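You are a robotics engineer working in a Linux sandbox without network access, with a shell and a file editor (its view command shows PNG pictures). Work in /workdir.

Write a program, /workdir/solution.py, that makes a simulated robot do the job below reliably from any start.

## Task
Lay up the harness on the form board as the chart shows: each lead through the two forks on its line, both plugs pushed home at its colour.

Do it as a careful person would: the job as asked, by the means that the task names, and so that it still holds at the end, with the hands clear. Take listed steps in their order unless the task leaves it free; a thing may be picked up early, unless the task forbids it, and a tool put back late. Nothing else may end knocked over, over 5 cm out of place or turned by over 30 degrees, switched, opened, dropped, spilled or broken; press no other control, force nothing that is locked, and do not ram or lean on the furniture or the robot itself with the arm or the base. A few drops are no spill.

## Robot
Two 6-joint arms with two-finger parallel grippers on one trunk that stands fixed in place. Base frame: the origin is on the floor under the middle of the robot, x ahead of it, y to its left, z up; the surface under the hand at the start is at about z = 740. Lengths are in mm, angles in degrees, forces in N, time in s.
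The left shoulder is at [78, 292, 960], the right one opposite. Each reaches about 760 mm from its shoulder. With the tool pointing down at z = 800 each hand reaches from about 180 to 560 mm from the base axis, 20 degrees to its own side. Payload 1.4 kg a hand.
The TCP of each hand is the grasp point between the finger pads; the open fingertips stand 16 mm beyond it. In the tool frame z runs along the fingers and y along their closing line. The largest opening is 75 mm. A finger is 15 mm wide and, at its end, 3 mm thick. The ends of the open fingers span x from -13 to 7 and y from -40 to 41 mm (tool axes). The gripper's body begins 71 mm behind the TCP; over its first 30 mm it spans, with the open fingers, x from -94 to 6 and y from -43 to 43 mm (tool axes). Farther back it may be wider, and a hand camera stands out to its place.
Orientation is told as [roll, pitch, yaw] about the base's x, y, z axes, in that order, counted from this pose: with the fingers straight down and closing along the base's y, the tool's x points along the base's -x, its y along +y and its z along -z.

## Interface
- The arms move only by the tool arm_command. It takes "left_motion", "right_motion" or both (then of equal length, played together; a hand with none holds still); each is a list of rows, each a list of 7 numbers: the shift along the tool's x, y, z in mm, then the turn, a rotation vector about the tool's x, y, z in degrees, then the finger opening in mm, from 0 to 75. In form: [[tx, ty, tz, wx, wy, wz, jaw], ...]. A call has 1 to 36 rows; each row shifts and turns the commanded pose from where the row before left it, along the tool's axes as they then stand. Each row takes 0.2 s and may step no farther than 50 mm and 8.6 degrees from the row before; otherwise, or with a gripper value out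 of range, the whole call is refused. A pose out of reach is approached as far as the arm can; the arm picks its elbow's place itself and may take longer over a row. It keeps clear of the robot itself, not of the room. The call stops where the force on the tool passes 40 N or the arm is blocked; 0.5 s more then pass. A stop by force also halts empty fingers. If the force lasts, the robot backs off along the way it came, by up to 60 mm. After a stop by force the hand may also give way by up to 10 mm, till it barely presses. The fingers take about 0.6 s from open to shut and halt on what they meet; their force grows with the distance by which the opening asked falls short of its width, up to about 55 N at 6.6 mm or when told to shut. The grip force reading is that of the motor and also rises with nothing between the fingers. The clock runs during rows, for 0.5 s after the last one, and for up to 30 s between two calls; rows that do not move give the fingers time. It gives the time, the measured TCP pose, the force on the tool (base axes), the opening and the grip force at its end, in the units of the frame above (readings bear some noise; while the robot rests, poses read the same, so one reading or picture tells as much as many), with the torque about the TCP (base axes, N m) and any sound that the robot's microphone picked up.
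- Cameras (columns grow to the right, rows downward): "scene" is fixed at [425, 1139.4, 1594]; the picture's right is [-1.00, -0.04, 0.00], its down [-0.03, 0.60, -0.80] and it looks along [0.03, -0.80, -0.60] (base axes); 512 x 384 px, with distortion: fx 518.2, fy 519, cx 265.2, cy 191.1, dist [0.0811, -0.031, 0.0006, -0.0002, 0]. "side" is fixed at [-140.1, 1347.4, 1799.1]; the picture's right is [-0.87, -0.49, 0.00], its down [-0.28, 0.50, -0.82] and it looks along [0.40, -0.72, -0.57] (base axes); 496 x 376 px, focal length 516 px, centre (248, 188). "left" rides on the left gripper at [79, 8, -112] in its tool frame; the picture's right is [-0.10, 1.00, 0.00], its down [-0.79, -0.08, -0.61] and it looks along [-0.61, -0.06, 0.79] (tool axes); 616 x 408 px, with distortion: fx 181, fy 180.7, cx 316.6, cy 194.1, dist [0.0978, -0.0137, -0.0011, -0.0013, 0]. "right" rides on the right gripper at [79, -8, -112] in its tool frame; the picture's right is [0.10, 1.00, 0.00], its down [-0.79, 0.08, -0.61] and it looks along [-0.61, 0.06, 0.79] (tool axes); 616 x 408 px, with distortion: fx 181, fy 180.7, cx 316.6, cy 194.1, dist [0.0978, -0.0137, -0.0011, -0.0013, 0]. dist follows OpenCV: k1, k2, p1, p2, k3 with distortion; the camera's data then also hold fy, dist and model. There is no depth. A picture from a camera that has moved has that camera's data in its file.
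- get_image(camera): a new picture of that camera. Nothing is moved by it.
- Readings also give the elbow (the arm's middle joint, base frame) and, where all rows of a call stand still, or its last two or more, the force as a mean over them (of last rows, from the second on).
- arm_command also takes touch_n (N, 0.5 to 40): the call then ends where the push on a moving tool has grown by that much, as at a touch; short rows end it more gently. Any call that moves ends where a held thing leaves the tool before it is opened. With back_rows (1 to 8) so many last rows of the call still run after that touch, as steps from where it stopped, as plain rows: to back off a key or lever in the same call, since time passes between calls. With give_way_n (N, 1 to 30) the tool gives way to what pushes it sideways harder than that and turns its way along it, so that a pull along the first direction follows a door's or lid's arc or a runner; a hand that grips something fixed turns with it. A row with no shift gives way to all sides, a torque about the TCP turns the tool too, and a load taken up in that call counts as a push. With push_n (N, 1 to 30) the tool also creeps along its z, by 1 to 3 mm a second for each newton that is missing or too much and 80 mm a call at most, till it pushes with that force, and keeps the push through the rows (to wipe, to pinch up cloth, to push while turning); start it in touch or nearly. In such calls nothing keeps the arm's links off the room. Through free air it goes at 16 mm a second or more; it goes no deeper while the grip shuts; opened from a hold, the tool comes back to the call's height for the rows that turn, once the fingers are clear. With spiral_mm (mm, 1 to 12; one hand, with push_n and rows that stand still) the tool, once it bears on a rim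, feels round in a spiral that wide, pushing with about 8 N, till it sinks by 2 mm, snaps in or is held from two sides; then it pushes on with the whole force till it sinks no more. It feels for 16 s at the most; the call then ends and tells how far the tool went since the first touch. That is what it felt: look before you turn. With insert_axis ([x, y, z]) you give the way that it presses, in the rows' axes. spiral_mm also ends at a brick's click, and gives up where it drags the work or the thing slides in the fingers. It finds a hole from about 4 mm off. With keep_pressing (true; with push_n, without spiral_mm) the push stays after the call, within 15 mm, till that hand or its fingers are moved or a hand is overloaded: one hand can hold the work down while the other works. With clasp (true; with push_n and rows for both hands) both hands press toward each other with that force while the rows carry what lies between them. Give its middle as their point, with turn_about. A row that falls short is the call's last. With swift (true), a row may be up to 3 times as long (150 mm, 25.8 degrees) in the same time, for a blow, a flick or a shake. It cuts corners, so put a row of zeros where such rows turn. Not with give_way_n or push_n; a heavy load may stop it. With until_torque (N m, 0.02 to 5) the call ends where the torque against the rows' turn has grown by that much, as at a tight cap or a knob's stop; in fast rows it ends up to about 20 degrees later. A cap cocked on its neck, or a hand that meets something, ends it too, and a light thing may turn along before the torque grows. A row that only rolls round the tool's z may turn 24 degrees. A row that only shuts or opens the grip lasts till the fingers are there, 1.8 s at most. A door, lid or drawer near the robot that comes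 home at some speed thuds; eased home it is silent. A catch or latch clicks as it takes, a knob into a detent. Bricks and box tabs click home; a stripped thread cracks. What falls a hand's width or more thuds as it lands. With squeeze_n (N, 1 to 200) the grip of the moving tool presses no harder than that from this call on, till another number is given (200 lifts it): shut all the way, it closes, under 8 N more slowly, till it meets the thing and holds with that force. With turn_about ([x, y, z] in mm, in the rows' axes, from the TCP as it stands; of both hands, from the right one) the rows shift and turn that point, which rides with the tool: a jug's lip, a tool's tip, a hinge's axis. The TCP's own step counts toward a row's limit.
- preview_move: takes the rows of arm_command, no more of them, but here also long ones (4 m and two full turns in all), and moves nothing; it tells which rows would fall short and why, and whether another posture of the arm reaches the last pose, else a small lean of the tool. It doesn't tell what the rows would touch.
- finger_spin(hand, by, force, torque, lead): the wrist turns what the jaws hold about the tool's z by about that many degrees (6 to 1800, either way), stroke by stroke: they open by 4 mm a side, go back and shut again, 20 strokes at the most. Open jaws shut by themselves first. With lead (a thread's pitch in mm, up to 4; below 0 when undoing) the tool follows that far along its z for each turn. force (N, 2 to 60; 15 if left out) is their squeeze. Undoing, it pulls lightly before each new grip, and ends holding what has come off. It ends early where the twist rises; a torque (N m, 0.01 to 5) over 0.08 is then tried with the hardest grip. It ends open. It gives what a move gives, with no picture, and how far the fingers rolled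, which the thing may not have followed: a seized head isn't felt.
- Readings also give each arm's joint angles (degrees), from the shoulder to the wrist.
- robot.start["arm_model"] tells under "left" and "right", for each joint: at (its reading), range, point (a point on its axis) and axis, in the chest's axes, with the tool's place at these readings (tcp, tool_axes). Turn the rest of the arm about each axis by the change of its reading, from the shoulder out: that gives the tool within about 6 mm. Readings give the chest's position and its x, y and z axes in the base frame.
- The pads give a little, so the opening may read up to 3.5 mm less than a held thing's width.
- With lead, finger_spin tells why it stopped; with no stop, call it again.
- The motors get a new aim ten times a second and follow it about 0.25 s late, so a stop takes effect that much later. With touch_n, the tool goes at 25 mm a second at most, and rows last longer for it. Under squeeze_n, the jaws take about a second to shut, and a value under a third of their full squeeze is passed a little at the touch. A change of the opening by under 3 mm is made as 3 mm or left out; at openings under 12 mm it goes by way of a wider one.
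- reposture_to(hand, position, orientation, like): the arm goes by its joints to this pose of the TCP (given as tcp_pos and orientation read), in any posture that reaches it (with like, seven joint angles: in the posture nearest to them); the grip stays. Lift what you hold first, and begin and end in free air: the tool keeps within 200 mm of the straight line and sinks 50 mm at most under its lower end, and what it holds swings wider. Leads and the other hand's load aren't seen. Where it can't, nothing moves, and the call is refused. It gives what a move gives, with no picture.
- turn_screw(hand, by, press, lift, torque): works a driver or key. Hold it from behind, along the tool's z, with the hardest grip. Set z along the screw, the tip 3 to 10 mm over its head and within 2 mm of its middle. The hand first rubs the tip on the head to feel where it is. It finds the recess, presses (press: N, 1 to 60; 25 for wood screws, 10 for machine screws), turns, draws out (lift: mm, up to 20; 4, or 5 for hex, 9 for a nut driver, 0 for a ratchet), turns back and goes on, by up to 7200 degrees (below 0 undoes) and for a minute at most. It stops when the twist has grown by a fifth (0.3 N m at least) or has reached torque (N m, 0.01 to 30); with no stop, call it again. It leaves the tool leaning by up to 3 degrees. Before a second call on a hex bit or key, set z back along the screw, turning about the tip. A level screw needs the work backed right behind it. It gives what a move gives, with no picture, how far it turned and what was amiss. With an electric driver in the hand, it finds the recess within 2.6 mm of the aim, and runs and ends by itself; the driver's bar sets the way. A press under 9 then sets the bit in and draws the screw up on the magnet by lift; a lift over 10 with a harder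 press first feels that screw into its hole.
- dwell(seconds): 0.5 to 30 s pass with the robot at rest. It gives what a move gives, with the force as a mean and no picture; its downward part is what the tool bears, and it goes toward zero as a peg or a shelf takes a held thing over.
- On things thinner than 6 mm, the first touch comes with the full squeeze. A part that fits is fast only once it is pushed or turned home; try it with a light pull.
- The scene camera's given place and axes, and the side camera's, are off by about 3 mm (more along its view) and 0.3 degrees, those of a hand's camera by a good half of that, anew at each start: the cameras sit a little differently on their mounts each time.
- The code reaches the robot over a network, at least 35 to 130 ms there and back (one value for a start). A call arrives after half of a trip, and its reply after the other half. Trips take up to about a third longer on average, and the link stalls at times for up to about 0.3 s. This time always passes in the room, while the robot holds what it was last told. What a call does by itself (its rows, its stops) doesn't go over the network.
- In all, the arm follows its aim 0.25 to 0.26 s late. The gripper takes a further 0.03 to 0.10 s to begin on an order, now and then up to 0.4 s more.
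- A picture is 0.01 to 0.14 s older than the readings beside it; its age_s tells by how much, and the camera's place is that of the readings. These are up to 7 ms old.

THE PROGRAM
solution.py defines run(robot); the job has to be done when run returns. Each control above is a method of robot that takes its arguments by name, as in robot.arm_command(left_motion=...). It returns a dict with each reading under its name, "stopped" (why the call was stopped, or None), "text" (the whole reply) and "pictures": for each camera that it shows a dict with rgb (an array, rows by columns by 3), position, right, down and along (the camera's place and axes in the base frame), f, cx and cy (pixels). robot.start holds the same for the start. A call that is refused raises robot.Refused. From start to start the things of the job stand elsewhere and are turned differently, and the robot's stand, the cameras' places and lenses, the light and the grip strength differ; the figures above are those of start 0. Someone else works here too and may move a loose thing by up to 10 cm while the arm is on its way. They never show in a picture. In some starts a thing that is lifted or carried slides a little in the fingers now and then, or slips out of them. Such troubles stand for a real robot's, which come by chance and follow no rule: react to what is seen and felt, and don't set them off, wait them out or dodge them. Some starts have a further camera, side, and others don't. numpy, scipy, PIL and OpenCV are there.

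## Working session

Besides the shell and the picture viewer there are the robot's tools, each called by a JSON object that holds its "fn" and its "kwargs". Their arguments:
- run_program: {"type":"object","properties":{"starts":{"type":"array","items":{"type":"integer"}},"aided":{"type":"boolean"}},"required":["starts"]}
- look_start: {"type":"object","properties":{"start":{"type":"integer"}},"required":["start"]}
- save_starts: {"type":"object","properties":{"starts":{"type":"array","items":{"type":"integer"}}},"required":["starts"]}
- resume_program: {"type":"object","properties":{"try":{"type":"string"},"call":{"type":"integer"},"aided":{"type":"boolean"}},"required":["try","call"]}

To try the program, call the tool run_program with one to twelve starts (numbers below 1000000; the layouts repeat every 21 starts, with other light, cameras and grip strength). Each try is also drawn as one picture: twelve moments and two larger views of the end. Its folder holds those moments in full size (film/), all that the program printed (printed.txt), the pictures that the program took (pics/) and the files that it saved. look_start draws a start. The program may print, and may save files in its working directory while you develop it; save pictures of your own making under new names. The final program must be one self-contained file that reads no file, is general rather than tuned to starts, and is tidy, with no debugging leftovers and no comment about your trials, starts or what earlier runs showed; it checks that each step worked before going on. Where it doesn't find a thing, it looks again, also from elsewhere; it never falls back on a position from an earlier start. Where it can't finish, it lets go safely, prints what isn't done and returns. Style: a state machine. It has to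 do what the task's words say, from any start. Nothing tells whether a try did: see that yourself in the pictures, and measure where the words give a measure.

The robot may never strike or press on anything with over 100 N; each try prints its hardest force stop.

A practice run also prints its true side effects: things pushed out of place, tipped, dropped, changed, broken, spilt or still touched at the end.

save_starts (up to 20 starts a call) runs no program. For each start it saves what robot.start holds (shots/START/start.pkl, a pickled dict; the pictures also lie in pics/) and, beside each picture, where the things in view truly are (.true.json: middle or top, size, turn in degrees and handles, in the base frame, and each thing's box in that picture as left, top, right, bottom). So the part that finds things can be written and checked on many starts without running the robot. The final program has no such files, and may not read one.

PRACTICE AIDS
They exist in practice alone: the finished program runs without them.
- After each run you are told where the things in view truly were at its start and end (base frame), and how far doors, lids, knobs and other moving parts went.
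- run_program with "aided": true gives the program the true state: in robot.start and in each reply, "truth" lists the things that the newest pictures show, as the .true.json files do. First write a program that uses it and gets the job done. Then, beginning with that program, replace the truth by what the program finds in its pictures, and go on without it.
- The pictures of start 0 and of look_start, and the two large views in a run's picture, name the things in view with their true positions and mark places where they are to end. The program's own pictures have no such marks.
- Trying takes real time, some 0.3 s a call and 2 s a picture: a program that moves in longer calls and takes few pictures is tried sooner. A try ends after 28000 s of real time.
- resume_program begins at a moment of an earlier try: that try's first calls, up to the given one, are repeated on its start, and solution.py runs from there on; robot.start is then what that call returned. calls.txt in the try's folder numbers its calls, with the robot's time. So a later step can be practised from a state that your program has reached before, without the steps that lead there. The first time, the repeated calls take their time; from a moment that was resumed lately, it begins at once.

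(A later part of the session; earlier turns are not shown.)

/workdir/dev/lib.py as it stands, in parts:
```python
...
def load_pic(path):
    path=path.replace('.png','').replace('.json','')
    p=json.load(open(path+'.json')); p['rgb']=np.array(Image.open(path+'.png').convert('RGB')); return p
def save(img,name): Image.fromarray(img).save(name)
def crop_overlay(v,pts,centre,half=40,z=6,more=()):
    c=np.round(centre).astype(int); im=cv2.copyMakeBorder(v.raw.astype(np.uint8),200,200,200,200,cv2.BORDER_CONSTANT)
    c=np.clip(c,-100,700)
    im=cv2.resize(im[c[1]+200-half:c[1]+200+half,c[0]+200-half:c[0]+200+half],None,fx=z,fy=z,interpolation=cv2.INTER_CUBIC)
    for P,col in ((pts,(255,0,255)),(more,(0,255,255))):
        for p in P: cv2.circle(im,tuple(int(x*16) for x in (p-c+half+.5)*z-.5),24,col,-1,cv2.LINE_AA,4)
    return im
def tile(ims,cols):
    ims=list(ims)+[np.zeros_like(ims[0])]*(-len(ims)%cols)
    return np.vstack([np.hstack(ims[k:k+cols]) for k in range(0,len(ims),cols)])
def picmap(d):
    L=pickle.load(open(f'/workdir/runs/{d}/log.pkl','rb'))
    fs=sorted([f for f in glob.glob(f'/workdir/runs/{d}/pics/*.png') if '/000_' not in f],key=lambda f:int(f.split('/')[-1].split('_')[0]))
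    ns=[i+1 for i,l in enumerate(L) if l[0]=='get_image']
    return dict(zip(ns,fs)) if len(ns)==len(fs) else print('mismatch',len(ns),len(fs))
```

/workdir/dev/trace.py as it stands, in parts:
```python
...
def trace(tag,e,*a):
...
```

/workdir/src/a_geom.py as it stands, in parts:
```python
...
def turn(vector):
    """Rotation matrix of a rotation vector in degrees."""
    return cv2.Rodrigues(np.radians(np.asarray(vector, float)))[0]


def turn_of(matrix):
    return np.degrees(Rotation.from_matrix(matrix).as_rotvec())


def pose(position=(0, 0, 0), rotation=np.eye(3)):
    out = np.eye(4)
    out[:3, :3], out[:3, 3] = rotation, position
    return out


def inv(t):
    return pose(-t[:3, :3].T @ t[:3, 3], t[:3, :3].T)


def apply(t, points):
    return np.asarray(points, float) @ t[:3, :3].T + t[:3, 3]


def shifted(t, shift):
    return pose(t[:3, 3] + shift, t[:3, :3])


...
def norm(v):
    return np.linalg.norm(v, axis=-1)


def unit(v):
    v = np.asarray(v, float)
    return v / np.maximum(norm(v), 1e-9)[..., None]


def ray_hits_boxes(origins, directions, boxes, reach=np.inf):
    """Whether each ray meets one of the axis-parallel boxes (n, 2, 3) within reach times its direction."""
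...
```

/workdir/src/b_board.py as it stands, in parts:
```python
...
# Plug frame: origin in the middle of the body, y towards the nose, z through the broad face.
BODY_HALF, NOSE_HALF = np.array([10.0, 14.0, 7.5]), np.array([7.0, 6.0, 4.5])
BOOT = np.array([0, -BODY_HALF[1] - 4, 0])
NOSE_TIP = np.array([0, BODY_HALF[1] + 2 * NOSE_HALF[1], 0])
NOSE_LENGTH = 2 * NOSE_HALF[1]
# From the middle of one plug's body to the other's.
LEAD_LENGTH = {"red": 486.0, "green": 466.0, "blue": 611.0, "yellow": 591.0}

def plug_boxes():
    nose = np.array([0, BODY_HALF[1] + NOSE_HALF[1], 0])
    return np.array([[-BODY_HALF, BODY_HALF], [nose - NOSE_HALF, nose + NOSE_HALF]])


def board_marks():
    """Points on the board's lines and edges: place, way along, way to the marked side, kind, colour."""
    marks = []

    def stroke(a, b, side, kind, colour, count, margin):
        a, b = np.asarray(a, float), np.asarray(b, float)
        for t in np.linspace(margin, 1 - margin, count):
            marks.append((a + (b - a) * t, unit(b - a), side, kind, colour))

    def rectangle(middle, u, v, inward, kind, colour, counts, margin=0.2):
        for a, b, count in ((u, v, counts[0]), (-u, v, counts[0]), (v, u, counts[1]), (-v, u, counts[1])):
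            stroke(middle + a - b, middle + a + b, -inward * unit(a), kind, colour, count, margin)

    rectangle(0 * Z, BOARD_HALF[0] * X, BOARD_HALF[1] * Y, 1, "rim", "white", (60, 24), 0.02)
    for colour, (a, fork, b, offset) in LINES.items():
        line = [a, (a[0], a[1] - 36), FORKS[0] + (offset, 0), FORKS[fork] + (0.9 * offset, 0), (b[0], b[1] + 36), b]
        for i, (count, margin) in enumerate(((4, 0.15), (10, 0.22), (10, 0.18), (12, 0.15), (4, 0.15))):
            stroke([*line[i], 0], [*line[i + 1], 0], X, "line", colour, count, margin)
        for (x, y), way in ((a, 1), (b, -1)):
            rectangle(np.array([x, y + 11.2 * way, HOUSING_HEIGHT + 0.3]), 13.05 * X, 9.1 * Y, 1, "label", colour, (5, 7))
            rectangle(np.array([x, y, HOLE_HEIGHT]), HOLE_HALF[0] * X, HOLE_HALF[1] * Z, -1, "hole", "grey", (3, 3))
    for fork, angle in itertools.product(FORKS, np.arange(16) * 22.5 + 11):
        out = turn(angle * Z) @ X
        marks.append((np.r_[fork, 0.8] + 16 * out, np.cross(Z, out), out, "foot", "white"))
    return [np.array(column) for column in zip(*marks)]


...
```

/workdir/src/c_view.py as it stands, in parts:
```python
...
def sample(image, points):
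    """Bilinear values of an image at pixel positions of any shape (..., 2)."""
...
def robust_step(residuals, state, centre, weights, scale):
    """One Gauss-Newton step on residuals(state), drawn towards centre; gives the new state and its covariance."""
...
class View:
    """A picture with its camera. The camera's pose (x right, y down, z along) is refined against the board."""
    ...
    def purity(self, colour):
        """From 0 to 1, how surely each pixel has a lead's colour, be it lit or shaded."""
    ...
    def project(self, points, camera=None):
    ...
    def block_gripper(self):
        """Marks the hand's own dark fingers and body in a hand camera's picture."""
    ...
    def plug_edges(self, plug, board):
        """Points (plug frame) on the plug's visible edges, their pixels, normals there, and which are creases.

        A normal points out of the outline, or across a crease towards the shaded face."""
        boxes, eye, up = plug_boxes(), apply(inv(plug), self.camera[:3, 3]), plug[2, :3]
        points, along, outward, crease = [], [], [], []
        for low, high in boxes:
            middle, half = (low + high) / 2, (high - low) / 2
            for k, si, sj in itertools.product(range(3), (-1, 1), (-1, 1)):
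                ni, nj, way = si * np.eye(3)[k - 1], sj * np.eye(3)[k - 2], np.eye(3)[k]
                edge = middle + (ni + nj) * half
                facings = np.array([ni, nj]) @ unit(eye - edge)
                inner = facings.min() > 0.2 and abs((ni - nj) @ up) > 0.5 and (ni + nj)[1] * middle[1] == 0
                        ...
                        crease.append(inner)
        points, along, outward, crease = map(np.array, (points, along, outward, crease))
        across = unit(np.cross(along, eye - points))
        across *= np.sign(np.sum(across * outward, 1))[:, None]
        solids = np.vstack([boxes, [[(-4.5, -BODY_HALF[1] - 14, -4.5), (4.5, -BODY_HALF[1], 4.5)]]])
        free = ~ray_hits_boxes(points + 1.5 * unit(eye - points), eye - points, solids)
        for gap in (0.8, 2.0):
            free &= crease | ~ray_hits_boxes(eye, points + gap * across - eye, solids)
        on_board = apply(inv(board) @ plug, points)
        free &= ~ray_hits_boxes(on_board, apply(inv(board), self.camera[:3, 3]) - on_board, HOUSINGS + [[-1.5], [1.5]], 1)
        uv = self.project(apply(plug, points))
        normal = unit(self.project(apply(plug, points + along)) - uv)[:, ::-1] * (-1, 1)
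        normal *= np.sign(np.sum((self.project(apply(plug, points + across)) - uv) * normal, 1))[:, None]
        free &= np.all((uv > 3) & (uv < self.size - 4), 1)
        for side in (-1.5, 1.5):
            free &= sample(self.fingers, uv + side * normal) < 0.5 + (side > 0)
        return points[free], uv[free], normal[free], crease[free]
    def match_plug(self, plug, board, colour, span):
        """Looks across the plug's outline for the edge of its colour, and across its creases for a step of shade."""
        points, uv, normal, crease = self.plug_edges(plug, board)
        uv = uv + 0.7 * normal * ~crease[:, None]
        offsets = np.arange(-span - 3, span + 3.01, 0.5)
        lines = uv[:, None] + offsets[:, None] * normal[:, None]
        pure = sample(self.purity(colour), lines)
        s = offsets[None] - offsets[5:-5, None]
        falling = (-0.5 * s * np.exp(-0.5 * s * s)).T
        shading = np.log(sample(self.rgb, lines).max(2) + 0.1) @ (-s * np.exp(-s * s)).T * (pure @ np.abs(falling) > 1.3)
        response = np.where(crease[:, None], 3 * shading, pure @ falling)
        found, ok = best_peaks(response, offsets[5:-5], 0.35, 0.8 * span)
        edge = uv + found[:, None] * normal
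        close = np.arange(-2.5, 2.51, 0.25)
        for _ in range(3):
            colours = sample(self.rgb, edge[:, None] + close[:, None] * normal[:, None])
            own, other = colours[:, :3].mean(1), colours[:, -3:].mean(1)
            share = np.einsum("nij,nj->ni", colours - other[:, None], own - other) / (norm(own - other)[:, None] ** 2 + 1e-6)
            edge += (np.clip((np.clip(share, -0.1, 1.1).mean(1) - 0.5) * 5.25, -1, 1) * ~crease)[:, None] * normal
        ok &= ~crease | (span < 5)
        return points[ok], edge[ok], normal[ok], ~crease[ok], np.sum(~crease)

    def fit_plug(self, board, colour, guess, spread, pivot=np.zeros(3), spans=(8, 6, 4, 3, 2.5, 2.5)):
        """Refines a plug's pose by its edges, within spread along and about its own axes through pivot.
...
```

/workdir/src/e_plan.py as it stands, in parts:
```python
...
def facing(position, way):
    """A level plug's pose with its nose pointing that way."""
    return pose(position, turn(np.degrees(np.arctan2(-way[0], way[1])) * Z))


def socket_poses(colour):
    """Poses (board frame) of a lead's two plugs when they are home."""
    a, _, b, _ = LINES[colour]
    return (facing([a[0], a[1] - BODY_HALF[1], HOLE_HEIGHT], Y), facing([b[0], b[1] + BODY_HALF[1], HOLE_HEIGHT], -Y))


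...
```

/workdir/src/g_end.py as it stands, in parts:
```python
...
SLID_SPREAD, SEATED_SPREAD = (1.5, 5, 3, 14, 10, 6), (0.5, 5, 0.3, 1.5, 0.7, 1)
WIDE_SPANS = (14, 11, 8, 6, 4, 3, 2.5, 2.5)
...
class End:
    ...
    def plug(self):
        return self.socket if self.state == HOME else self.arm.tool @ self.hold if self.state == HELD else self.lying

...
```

```bash
cd /workdir && cat > dev/ray.py <<'E'
import sys,pickle,glob,numpy as np
src=''.join(open(f).read() for f in sorted(glob.glob('/workdir/src/[a-z]*.py')))+open('/workdir/dev/trace.py').read(); exec(src)
rows=[]
for f in sorted(glob.glob(f'/workdir/runs/{sys.argv[1]}_*/ev.pkl')):
  for n,tag,col,i,cam,tool,p,s,t,board in pickle.load(open(f,'rb')):
    if tag=='nose' and t:
        S=board@socket_poses(col)[i]@pose(14*Y); TS=pose([530,50*round(board[1,3]/50),752])@socket_poses(col)[i]@pose(14*Y)
        ax=turn(t['yaw']*Z)@turn((t['tilt']-90)*X)@Y; T=apply(inv(TS),t['centre']+24*ax)
        N=apply(inv(S)@p,NOSE_TIP); r=unit(N-apply(inv(S),cam[:3,3]))
        al=-(N[::2]@r[::2])/(r[::2]@r[::2]); P=N+al*r
        rows.append((T[1],norm(T[::2]),N[1],P[1],norm(P[::2]),al,i,f.split('/')[-2],n,col,T))
R=np.array([r[:7] for r in rows])
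for name,m in (('face far',(R[:,0]>-.6)&(R[:,0]<.5)),('1',(R[:,0]>=.5)&(R[:,0]<1.4)),('2',(R[:,0]>=1.4)&(R[:,0]<2.5)),('3-7',(R[:,0]>=2.5)&(R[:,0]<7.5)),('home',R[:,0]>10.5)):
    x=R[m]; q=lambda v:np.percentile(v,[0,10,50,90,100]).round(1)
    print(name,len(x),'old',q(x[:,2]-x[:,0]),'new',q(x[:,3]-x[:,0]),'miss',q(x[:,4]),'along',q(x[:,5]))
for r in rows:
    if -.6<r[0]<.5: print(r[7][4:],r[8],r[9][0]+'AB'[r[6]],r[10].round(0),np.array(r[3:6]))
E
python3 dev/ray.py 022
```

```text
face far 33 old [-1.7 -1.2 -0.4  0.4  0.7] new [-2.  -1.1 -0.4  0.4  0.4] miss [ 0.   0.3  1.8 12.6 15.6] along [-6.  -4.9 -1.3  1.2  2.3]
1 26 old [-1.9 -1.5 -0.6  0.8  1.7] new [-1.5 -1.1 -0.4  0.6  0.8] miss [0.1 0.1 0.5 1.1 1.9] along [-6.1 -4.6 -1.4  2.9  7.2]
2 74 old [-2.8 -1.4 -0.6  0.3  1.6] new [-2.2 -1.  -0.3  0.4  1.1] miss [0.  0.1 0.4 0.7 1.5] along [-10.7  -4.2  -2.2   0.8   4.5]
3-7 66 old [-2.2 -1.4 -0.6  0.2  1. ] new [-1.7 -1.  -0.2  0.5  0.9] miss [0.  0.  0.2 0.5 1.2] along [-5.9 -4.6 -1.6  0.8  3.9]
home 23 old [-2.5 -1.4 -0.3  0.6  0.8] new [-2.9 -1.5 -0.4  0.4  1.1] miss [0.  0.  0.3 0.9 1.3] along [-2.9 -2.7  0.1  2.2  4.7]
start1 201 bB [2. 0. 3.] [-0.1  0.3  0.7]
start1 203 bB [2. 0. 1.] [ 0.7  0.6 -1.4]
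start1 205 bB [2. 0. 1.] [ 0.7  0.5 -2. ]
start1 207 bB [2. 0. 1.] [ 0.6  0.7 -1.7]
start17 202 bB [ 6. -0.  2.] [-2.   3.4  0.1]
start17 204 bB [ 6. -0.  5.] [-2.4  1.7  1.6]
start17 230 bB [ 8. -0.  1.] [ 0.1  3.9 -0. ]
start17 232 bB [ 5. -0.  2.] [ 0.   2.3 -3.8]
start17 234 bB [ 6. -0.  0.] [ 0.1  3.7 -1.8]
start17 236 bB [ 5. -0.  1.] [ 0.1  3.1 -2.5]
start17 297 yA [-1.  0.  6.] [-1.2  2.1  2.3]
start3 64 rB [ 1. -0.  1.] [-0.6  0.   0.2]
start3 78 rB [ 0. -0.  3.] [-1.4  1.3  1.3]
start3 86 rB [ 7. -0.  3.] [-0.9  6.3  0.5]
start3 291 yA [-3.  0.  2.] [ 0.   1.8 -1.6]
start3 293 yA [-3.  0.  5.] [-0.8  0.2 -0.2]
start3 295 yA [-5. -0.  4.] [-0.6  1.5  0.1]
start3 297 yA [-4. -0.  4.] [-0.5  0.9 -0.2]
start3 303 yA [-3.  0.  2.] [-0.3  1.  -2.5]
start3 305 yA [-6.  0.  1.] [-0.7  4.1 -1.6]
start3 307 yA [-2.  0.  2.] [-0.2  0.3 -2.6]
start3 313 yA [ 2. -0.  1.] [-0.5  2.2 -0.5]
start6 67 rA [1. 0. 1.] [-0.4  1.4  1.6]
start6 83 rB [-2.  0.  0.] [ 0.   0.5 -1.6]
start6 87 rB [-2.  0.  0.] [-0.5  1.1 -4.3]
start6 93 rB [-7. -0. 15.] [-0.4 15.6  0.3]
start6 101 rB [11. -0. -4.] [-0.6 12.7 -5.5]
start6 103 rB [11. -0. -4.] [-0.7 12.3 -6. ]
start6 205 bA [-6.  0.  1.] [-0.3  3.5  0.6]
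start6 207 bA [-3. -0.  2.] [-0.1  1.8 -0.1]
start6 233 bB [ 0. -0.  2.] [-1.1  0.3 -1.3]
start6 249 bB [-5. -0. 13.] [-0.9 15.  -5.1]
start6 251 bB [-5. -0. 13.] [-1.  15.  -5.2]
```

```bash
cd /workdir && cat > dev/refit.py <<'E'
exec(open('/workdir/dev/lib.py').read())
import re
def trace(*a): pass
def seqs(run):
    out=[]
    for f in sorted(glob.glob(f'/workdir/runs/{run}_*/ev.pkl')):
        d=f.split('/')[-2]; M=picmap(d); cur={}; lying={}
        for n,tag,col,i,cam,tool,p,s,t,board in pickle.load(open(f,'rb')):
            if tag=='sight': lying[col,i]=p
            if tag=='shut': cur[col,i]=[]; out.append(cur[col,i])
            if tag in('shut','hold','nose') and (col,i) in cur: cur[col,i].append(dict(d=d,n=n,tag=tag,col=col,i=i,cam=cam,tool=tool,p=p,s=s,t=t,board=board,f=M[n]))
    return [s for s in out if any(e['tag']=='nose' for e in s)]
def view(e):
    v=View(load_pic(e['f'])); v.block_gripper(); v.camera=e['cam']; return v
def true_pose(e):
    t=e['t']; b=e['board']; TB=pose([530,50*round(b[1,3]/50),752]); R=turn(t['yaw']*Z)@turn((t['tilt']-90)*X)
    return b@inv(TB)@pose(np.array(t['centre'])-2*R[:,1],R)
def errs(e,p):
    T=true_pose(e); r=unit(p[:3,3]-e['cam'][:3,3])
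    return [(apply(p,q)-apply(T,q))@r for q in (BOOT,NOSE_TIP)]
if __name__=='__main__':
  for s in seqs(sys.argv[1]):
    H=inv(s[0]['tool'])@s[0]['p']; roll=np.degrees(np.arcsin(H[1,2]))
    print(s[0]['d'][9:],s[0]['col'][0]+'AB'[s[0]['i']],f"{roll:.0f} z{s[0]['p'][2,3]-747.5:.1f}",' '.join('%.0f/%.0f'%tuple(errs(e,e['p'])) for e in s[:10] if e['t']))
E
python3 dev/refit.py 022
```

```text
1 gB -8 z-3.0 4/6 3/5 1/3 -0/2 0/3 1/1 0/0 2/3 2/2 1/1
1 gA -1 z-0.4 -0/2 0/3 1/3 1/3 -0/3 -0/2 2/5 1/4 1/5 2/6
1 bB -28 z-3.0 4/4 3/4 4/4 3/3 2/4 3/5 2/2 3/10 3/11 3/10
1 bA 23 z1.3 -1/-0 0/3 0/4 -0/4 -0/3 0/3 0/2 1/1 0/-1
1 yB -6 z-1.6 2/2 2/1 3/4 2/1 2/1 2/1 2/1 2/1 2/1 2/1
1 yA 14 z-1.2 0/2 -1/2 0/2 1/3 1/4 0/4 0/4 -0/3 0/4 -0/3
13 gB 1 z-2.3 3/4 3/4 1/2 0/2 1/0 0/-1 -0/-2 -0/-2 -0/-4 -0/-4
13 gA -1 z-1.2 1/3 1/2 1/3 1/3 -0/3 -0/3 0/1 1/1 -0/0
13 bB -10 z-2.3 1/3 3/4 4/5 2/3 2/3 3/6 2/3 2/4 3/2 2/2
13 bA -0 z-1.0 0/3 0/4 0/4 0/4 0/4 0/4 -0/4 0/5 -0/4 -0/4
17 gB -7 z-2.3 3/3 3/4 2/4 2/3 1/2 2/3 2/1 2/2 2/2 2/2
17 gA -0 z2.2 -2/-1 -1/0 -2/-0 -2/-0 -2/-0 -2/-4 -2/-1 -2/-2
17 bB -44 z0.5 2/3 2/3 3/3 5/5 5/6 4/5 4/5 3/5 3/6 4/5
17 bA -0 z-1.0 1/3 1/3 1/4 0/4 0/4 1/0 0/-0 1/-0
17 yA 27 z-1.6 4/2 2/3 2/5 3/5 2/4 2/3 3/5 3/4 4/-1 3/1
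3 rB -20 z-0.5 0/0 2/1 2/2 1/-3 2/1 2/-4 2/-0 2/0 2/0 2/2
3 rA 18 z-2.6 3/5 1/4 1/2 1/3 1/3 1/3 1/0 1/-2
3 gB 0 z-2.5 1/3 1/3 1/-0 1/2 1/2 0/3 0/-1 1/1 0/0 1/2
3 gA 12 z-0.8 1/3 -2/1 0/1 0/2 -0/2 0/3 0/4 0/5 0/4 0/4
3 yA 31 z-1.0 1/3 2/5 3/5 3/5 1/3 2/4 2/4 2/5 2/6 3/5
3 yB 1 z-0.8 -1/1 0/3 1/4 0/3 0/3 0/-5 0/-5 1/-5 1/-4 1/-7
6 rB -32 z-1.2 2/3 2/2 3/4 3/4 3/5 4/3 4/4 4/1 4/2 4/4
6 rA 5 z-1.2 1/3 1/6 1/6 0/6 1/6 0/-0 0/2 4/1 4/2 4/2
6 gB -1 z-1.5 2/2 3/4 1/3 0/1 0/1 0/-1 0/1 0/2 0/1
6 gA 0 z-0.3 0/2 1/3 1/3 0/3 1/4 1/3 0/3 1/1
6 bB -33 z-0.3 2/3 2/4 3/4 2/5 4/6 3/4 4/4 4/2 4/1 4/1
6 bA 40 z3.0 -3/-0 -2/1 1/3 0/3 0/4 1/4 0/4 1/5 0/3 1/2
6 yB -0 z-0.7 1/2 1/2 3/3 1/3 1/3 1/3 0/3 0/2 1/-1
6 yA 15 z-1.4 1/3 -0/1 1/2 0/0 1/2 -0/2 1/2 1/1
```

```bash
cd /workdir && cat > dev/resid.py <<'E'
exec(open('/workdir/dev/refit.py').read().split("if __name__")[0])
from collections import defaultdict
acc=defaultdict(list); ims=[]
for s in seqs('022'):
    H=inv(s[0]['tool'])@s[0]['p']; roll=np.degrees(np.arcsin(H[1,2])); grp='flat' if abs(roll)<11 else 'roll' if abs(roll)>22 else None
    if not grp: continue
    for e in s[:5]:
        if not e['t'] or e['s']<.7: continue
        v=view(e); T=true_pose(e); r=unit(T[:3,3]-e['cam'][:3,3])
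        T=T@pose(rotation=turn(turn_of(T[:3,:3].T@e['p'][:3,:3])[1]*Y))
        d=e['p'][:3,3]-T[:3,3]; T=shifted(T,d-r*(d@r))
        for it in range(3):
            pts,found,normal,outline,_=v.match_plug(T,e['board'],e['col'],3)
            a=np.cross(r,Y); a=unit(a); b=np.cross(r,a)
            res=lambda x:np.sum((v.project(apply(shifted(T,x[0]*a+x[1]*b),pts))-found)*normal,1)
            x,_=robust_step(res,np.zeros(2),0,np.ones(2)*.01,1.5); rr=res(x); T=shifted(T,x[0]*a+x[1]*b)
        sg=np.sign(apply(inv(T),e['cam'][:3,3])[0])
        for p,q,o in zip(pts,rr,outline):
            part='nose' if p[1]>14.2 else 'body'; hx=7 if part=='nose' else 10
            fx=abs(p[0])>hx-.3; fy=p[1]>25 or p[1]<-13 or (part=='body' and p[1]>13)
            key=(grp,part,('near' if p[0]*sg>0 else 'far') if fx else '-',('front' if p[1]>0 else 'rear') if fy else '-','top' if p[2]>(4 if part=='nose' else 7) else 'bot' if p[2]<-(4 if part=='nose' else 7) else '-',bool(o))
            acc[key].append(-q)
        if len(ims)<8 and e['tag']=='hold' and e is s[2]: ims.append(crop_overlay(v,[],v.project(apply(T,[0,6,0])),30,4.4))
for k in sorted(acc):
    if len(acc[k])>40: print(k,len(acc[k]),np.percentile(acc[k],[25,50,75]))
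save(tile(ims,4),'/workdir/tmp/m.png')
E
python3 dev/resid.py
```

```text
('flat', 'body', '-', 'front', 'top', False) 566 [-0.04  0.15  0.42]
('flat', 'body', '-', 'rear', 'top', True) 316 [-0.04  0.48  0.87]
('flat', 'body', 'far', '-', 'top', True) 800 [-0.19  0.01  0.22]
('flat', 'body', 'near', '-', 'top', True) 662 [-0.13  0.1   0.32]
('flat', 'nose', 'far', '-', 'top', True) 239 [-0.18  0.24  0.52]
('flat', 'nose', 'near', '-', 'top', True) 144 [-0.16  0.05  0.34]
('roll', 'body', '-', 'front', 'top', False) 207 [-0.32 -0.07  0.28]
('roll', 'body', '-', 'rear', 'top', True) 119 [-0.1   0.22  0.51]
('roll', 'body', 'far', '-', 'top', True) 390 [-0.95 -0.69 -0.32]
('roll', 'body', 'near', '-', 'bot', True) 385 [-0.71 -0.46 -0.19]
('roll', 'body', 'near', '-', 'top', False) 271 [-0.49 -0.32 -0.07]
('roll', 'body', 'near', 'rear', '-', True) 218 [-0.5  -0.16  0.22]
('roll', 'nose', 'far', '-', 'top', True) 162 [-0.1   0.32  0.73]
('roll', 'nose', 'near', '-', 'bot', True) 188 [-0.03  0.2   0.5 ]
('roll', 'nose', 'near', '-', 'top', False) 147 [0.36 0.84 1.08]
```

View /workdir/tmp/m.png

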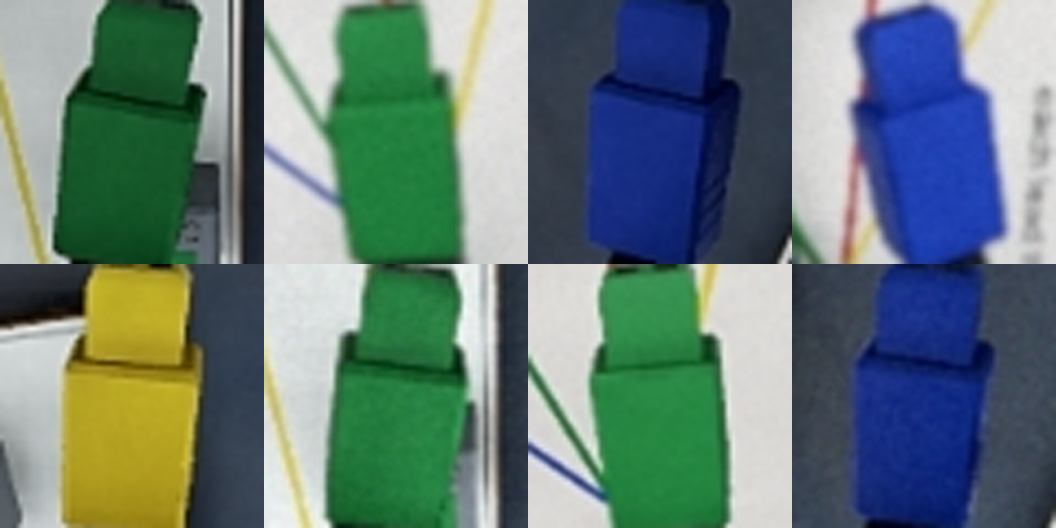

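```bash
cd /workdir && python3 - <<'E'
import re
s=open('src/c_view.py').read()
a=s.index("        boxes, eye, up = plug_boxes()"); b=s.index("        on_board = apply(inv(board) @ plug, points)")
s=s[:a]+'''        eye, up = apply(inv(plug), self.camera[:3, 3]), plug[2, :3]
        tip = NOSE_TIP + TIP_HALF[1] * np.sign(eye[2]) * Z
        edges = [(tip + t * X, X, Y, 0 * Y, 0, False) for t in np.linspace(-TIP_HALF[0], TIP_HALF[0], 8)]
        for (low, high), rounding, ways in zip(PLUG_BOXES, (BODY_ROUNDING, NOSE_ROUNDING), ((0, 1, 2), (1,))):
            middle, half = (low + high) / 2, (high - low) / 2
            for k, si, sj in itertools.product(ways, (-1, 1), (-1, 1)):
                ni, nj, way = si * np.eye(3)[k - 1], sj * np.eye(3)[k - 2], np.eye(3)[k]
                edge = middle + (ni + nj) * half
                facings = np.array([ni, nj]) @ unit(eye - edge)
                inner = facings.min() > 0.2 and abs((ni - nj) @ up) > 0.5
                if inner or facings[0] * facings[1] < 0:
                    outward = (ni - nj) * np.sign((nj - ni) @ up) if inner else ni + nj
                    edges += [(edge + t * way, way, outward, ni + nj, rounding, inner)
                              for t in np.linspace(1.5 - half[k], half[k] - 1.5, int(half[k] * 0.7) + 1)]
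        points, along, outward, corner, rounding, crease = map(np.array, zip(*edges))
        across = unit(np.cross(along, eye - points))
        across *= np.sign(np.sum(across * outward, 1))[:, None]
        free = ~ray_hits_boxes(points + 1.5 * unit(eye - points), eye - points, PLUG_BOXES)
        for gap in (0.5, 2.0):
            free &= crease | ~ray_hits_boxes(eye, points + gap * across - eye, PLUG_BOXES)
        points = points + rounding[:, None] * np.where(crease[:, None], -0.3 * corner, across - corner)
'''+s[b:]
open('src/c_view.py','w').write(s)
s=open('src/b_board.py').read()
a=s.index("def plug_boxes"); b=s.index("def board_marks")
s=s[:a]+s[b:]
s=s.replace('''BODY_HALF, NOSE_HALF = np.array([10.0, 14.0, 7.5]), np.array([7.0, 6.0, 4.5])
BOOT = np.array([0, -BODY_HALF[1] - 4, 0])
NOSE_TIP = np.array([0, BODY_HALF[1] + 2 * NOSE_HALF[1], 0])
NOSE_LENGTH = 2 * NOSE_HALF[1]
''','''BODY_HALF, NOSE_LENGTH = np.array([10.0, 14.0, 7.5]), 12.0
BOOT, NOSE_TIP = -(BODY_HALF[1] + 4) * Y, (BODY_HALF[1] + NOSE_LENGTH) * Y
# The body, the nose up to its chamfer, and the boot; and the dark face of the nose's tip.
PLUG_BOXES = np.array([[-BODY_HALF, BODY_HALF], [(-7, 14, -4.5), (7, 24.5, 4.5)], [(-4.5, -28, -4.5), (4.5, -14, 4.5)]])
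BODY_ROUNDING, NOSE_ROUNDING, TIP_HALF = 1.4, 0.1, (4.0, 2.5)
''')
open('src/b_board.py','w').write(s)
E
grep -n "NOSE_HALF\|plug_boxes" src/*.py; python3 dev/resid.py
```

```text
('flat', 'body', '-', 'front', '-', True) 96 [-1.15 -0.73 -0.24]
('flat', 'body', '-', 'front', 'top', False) 567 [-0.24  0.05  0.35]
('flat', 'body', '-', 'rear', '-', True) 316 [-0.39  0.08  0.42]
('flat', 'body', 'far', '-', '-', True) 812 [-0.2   0.02  0.26]
('flat', 'body', 'far', 'front', '-', True) 468 [-0.82 -0.51 -0.26]
('flat', 'body', 'near', '-', '-', True) 1271 [-0.45 -0.11  0.17]
('flat', 'nose', '-', 'front', '-', True) 499 [0.08 1.36 2.11]
('flat', 'nose', 'far', '-', 'top', True) 185 [-0.14  0.1   0.35]
('flat', 'nose', 'near', '-', 'bot', True) 124 [-0.47 -0.16  0.19]
('flat', 'nose', 'near', '-', 'top', True) 115 [-0.17  0.02  0.25]
('roll', 'body', '-', '-', 'top', False) 272 [-0.32 -0.13  0.1 ]
('roll', 'body', '-', '-', 'top', True) 100 [-0.69 -0.35 -0.07]
('roll', 'body', '-', 'front', '-', True) 179 [-0.69 -0.35  0.04]
('roll', 'body', '-', 'front', 'top', False) 208 [-0.53 -0.21  0.19]
('roll', 'body', '-', 'rear', '-', True) 159 [-0.47 -0.14  0.15]
('roll', 'body', 'far', '-', '-', True) 270 [-0.42 -0.19  0.16]
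('roll', 'body', 'near', '-', '-', True) 388 [-0.42 -0.19  0.09]
('roll', 'body', 'near', 'rear', '-', True) 177 [-0.61 -0.2   0.29]
('roll', 'nose', '-', 'front', '-', True) 155 [0.2  1.24 1.78]
('roll', 'nose', 'far', '-', 'top', True) 122 [-0.14  0.23  0.49]
('roll', 'nose', 'near', '-', 'bot', True) 154 [-0.23 -0.02  0.35]
('roll', 'nose', 'near', '-', 'top', False) 120 [0.48 0.92 1.12]
```

```bash
cd /workdir && cat > dev/prof.py <<'E'
exec(open('/workdir/dev/refit.py').read().split("if __name__")[0])
ims=[]
for s in seqs('022')[::2]:
    for e in (s[0],s[3]):
        v=view(e); T=true_pose(e); r=unit(T[:3,3]-e['cam'][:3,3]); T=T@pose(rotation=turn(turn_of(T[:3,:3].T@e['p'][:3,:3])[1]*Y))
        d=e['p'][:3,3]-T[:3,3]; T=shifted(T,d-r*(d@r))
        g=np.stack(np.broadcast_arrays(np.linspace(-9,9,60)[None],np.linspace(34,18,64)[:,None],2.5),-1)
        im=np.clip(sample(v.raw,v.project(apply(T,g)))*1.3,0,255).astype(np.uint8); im[32,::6]=255
        ims.append(im)
save(cv2.resize(tile(ims,10),None,fx=1.6,fy=1.6),'/workdir/tmp/m.png')
E
python3 dev/prof.py
```

```text
(no output)
```

View /workdir/tmp/m.png

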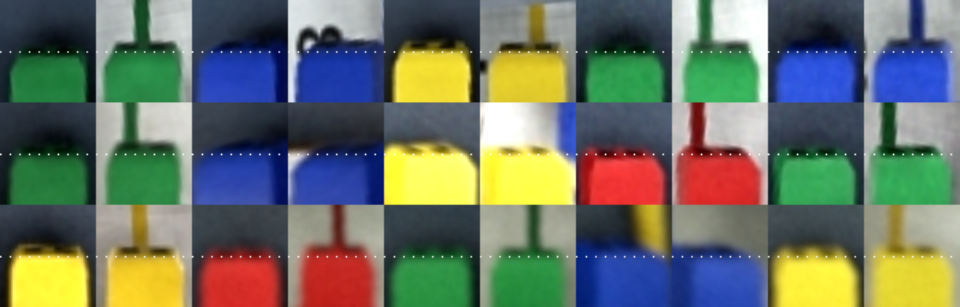

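```bash
cd /workdir && python3 - <<'E'
s=open('src/c_view.py').read()
s=s.replace("edges = [(tip + t * X, X, Y, 0 * Y, 0, False) for t","edges = [(tip + t * X, X, Y, 0 * Y, 0, True) for t")
s=s.replace("""@ (-s * np.exp(-s * s)).T * (pure @ np.abs(falling) > 1.3)
""","""@ (-s * np.exp(-s * s)).T
        shading *= pure @ np.abs(falling) > np.where(points[:, 1:2] < NOSE_TIP[1], 1.3, 0.7)
""")
open('src/c_view.py','w').write(s)
E
python3 dev/resid.py | grep "nose', '-'"
cat > dev/refit2.py <<'E'
exec(open('/workdir/dev/refit.py').read().split("if __name__")[0])
S=seqs(sys.argv[1]); V={(e['d'],e['n']):view(e) for s in S for e in s[:12]}
def go(GS,HS,table,label,show=False):
    out=[];sh=[]
    for s in S:
        e=s[0]; v=V[e['d'],e['n']]; guess=e['p']; H=inv(e['tool'])@guess; slant=abs(H[1,2])
        guess=facing(guess[:3,3],guess[:3,1]); r=unit(guess[:3,3]-e['cam'][:3,3])
        if table: guess=shifted(guess,r*(748-guess[2,3])/r[2])
        p,q=v.fit_plug(e['board'],e['col'],guess,GS,BOOT,WIDE_SPANS); H=inv(e['tool'])@p; line=''
        for e in s[1:12]:
            v=V[e['d'],e['n']]; p,q=v.fit_plug(e['board'],e['col'],e['tool']@H,HS,BOOT); sh.append(q)
            if q<.7:
                p2,q2=v.fit_plug(e['board'],e['col'],e['tool']@H,SLID_SPREAD,BOOT,WIDE_SPANS)
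                if q2>q+.15: p,q=p2,q2
            if q>.55: H=inv(e['tool'])@p
            if e['t']:
                p=e['tool']@H; er=errs(e,p); dy=(apply(p,NOSE_TIP)-apply(true_pose(e),NOSE_TIP))@true_pose(e)[:3,1]
                out.append((slant>.35,e['tag']=='nose',*er,dy)); line+=' %.0f/%.0f'%tuple(er)
        if show: print(s[0]['d'][9:],s[0]['col'][0]+'AB'[s[0]['i']],f'{slant:.1f}',line)
    o=np.array(out); t=label+f' share {np.mean(sh):.2f}'
    for a in (0,1):
        for b in (0,1):
            m=o[(o[:,0]==a)&(o[:,1]==b)]; t+=f" | {'fr'[a]}{'hn'[b]} b{m[:,2].mean():.1f}±{m[:,2].std():.1f} n{m[:,3].mean():.1f}±{m[:,3].std():.1f}"
    print(t)
exec(sys.argv[2])
E
python3 dev/refit2.py 022 "
go((2,3,2,3,3,6),HELD_SPREAD,0,'old')
go((2,3,.7,2,3,6),HELD_SPREAD,1,'table')
go((2,3,.7,2,3,6),(.5,1.5,.2,5,1,3),1,'table tight')
go((2,3,.7,2,3,6),(.3,1.5,.2,8,.7,3),1,'table tight8')
"
```

```text
('flat', 'nose', '-', 'front', '-', False) 571 [-0.25 -0.1   0.08]
('roll', 'nose', '-', 'front', '-', False) 287 [-0.15  0.09  0.35]bash:  5941 Killed                     python3 dev/refit2.py 022 "
go((2,3,2,3,3,6),HELD_SPREAD,0,'old')
go((2,3,.7,2,3,6),HELD_SPREAD,1,'table')
go((2,3,.7,2,3,6),(.5,1.5,.2,5,1,3),1,'table tight')
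go((2,3,.7,2,3,6),(.3,1.5,.2,8,.7,3),1,'table tight8')
"
```

```bash
cd /workdir && python3 - <<'E'
s=open('dev/refit.py').read()
s=s.replace("v.camera=e['cam']; return v","""v.camera=e['cam']
    if 'resid' in sys.argv[0] or 'prof' in sys.argv[0]: return v
    v.purity(e['col']); c=lambda a:np.ascontiguousarray(a[40:240,216:416]); v.purities={k:c(a) for k,a in v.purities.items()}; v.rgb=c(v.rgb); v.fingers=c(v.fingers); v.maps=v.raw=v.blocked=None
    v.centre=v.centre-(216,40); return v""")
open('dev/refit.py','w').write(s)
E
time python3 dev/refit2.py 022 "
go((2,3,2,3,3,6),HELD_SPREAD,0,'old')
go((2,3,.7,2,3,6),HELD_SPREAD,1,'table')
go((2,3,.7,2,3,6),(.5,1.5,.2,5,1,3),1,'table tight')
go((2,3,.7,2,3,6),(.3,1.5,.2,8,.7,3),1,'table tight8')
"
```

```text
old share 0.91 | fh b0.8±1.4 n1.8±3.0 | fn b0.8±1.4 n1.2±3.1 | rh b-0.1±1.2 n-0.7±1.9 | rn b0.4±1.0 n-0.9±2.3
table share 0.91 | fh b0.5±1.3 n1.3±3.3 | fn b0.7±1.3 n1.0±3.0 | rh b0.5±1.4 n0.0±2.3 | rn b0.8±1.3 n-0.3±2.7
table tight share 0.91 | fh b0.1±1.1 n1.0±2.6 | fn b-0.1±1.1 n0.2±2.7 | rh b0.6±1.6 n0.2±2.5 | rn b0.6±1.4 n-0.6±2.7
table tight8 share 0.91 | fh b0.1±1.1 n1.0±2.9 | fn b-0.0±1.1 n0.3±2.6 | rh b0.6±1.6 n0.3±2.4 | rn b0.6±1.5 n-0.5±3.0
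real	0m55.525s
user	0m54.007s
sys	0m1.449s
```

```bash
cd /workdir && python3 dev/refit2.py 022 "
go((2,3,.7,2,3,6),(.5,1.5,.2,5,1,3),1,'table tight',1)
" | head -18
```

```text
1 gB 0.1  1/2 -1/0 -2/-0 -1/0 -1/-0 -2/-0 -1/-3 -1/-3 -2/-5
1 gA 0.0  1/3 2/5 2/5 1/4 1/3 1/1 1/0 1/1 2/4 2/4 2/4
1 bB 0.5  -1/-3 -0/-3 -2/-4 -3/-5 -2/-5 -2/-6 -1/-5 -1/-4 -1/-3 -2/-4 -1/-4
1 bA 0.4  2/3 2/2 1/2 1/2 1/3 1/1 1/0 1/-1
1 yB 0.1  0/2 1/3 0/2 0/-1 -0/-3 -1/-3 -0/-3 -0/-3 -0/-2 -2/-3
1 yA 0.2  -2/-1 -0/1 -0/1 -0/0 -1/1 -1/2 -1/2 -1/2 -1/0 -1/1 -1/-1
13 gB 0.0  1/0 -1/-1 -1/-1 -1/-2 -1/-3 -2/-5 -2/-4 -2/-6 -2/-7 -2/-6 -2/-7
13 gA 0.0  2/4 1/4 2/5 1/5 1/4 1/2 2/1 1/-1
13 bB 0.2  -1/-2 0/-1 -1/-2 -2/-3 -1/-1 -1/-3 -1/-3 -0/-2 -1/-1 -1/0 -1/-2
13 bA 0.0  1/3 1/3 1/4 1/4 1/5 1/4 2/5 1/4 1/5 1/4 1/5
17 gB 0.1  0/-0 -1/-0 -2/-2 -2/-2 -1/1 -0/-1 0/-1 -0/-1 -0/-1 -1/-3 -1/-3
17 gA 0.0  2/5 1/3 1/3 2/4 2/2 1/3 1/1
17 bB 0.7  1/0 2/1 3/2 3/2 1/0 2/1 1/0 1/1 2/-0 2/-0 2/0
17 bA 0.0  0/2 1/3 0/2 0/2 1/2 1/1 1/2
17 yA 0.5  -1/-1 -1/-2 -1/-2 -1/-2 -1/-3 -1/-1 -0/-3 0/-3 -1/-3 -0/-2 -0/-3
3 rB 0.3  -0/-3 -1/-3 -1/-7 0/-3 -0/-3 0/-2 -0/-2 0/-2 0/-2 0/-2 0/-3
3 rA 0.3  -0/1 -1/-0 0/1 -0/0 -1/1 -1/-3 -0/-5
3 gB 0.0  -0/2 -2/-3 -1/-1 -1/-1 -1/-0 -2/-1 -1/1 -1/1 -1/2 -1/1 -1/-0
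```

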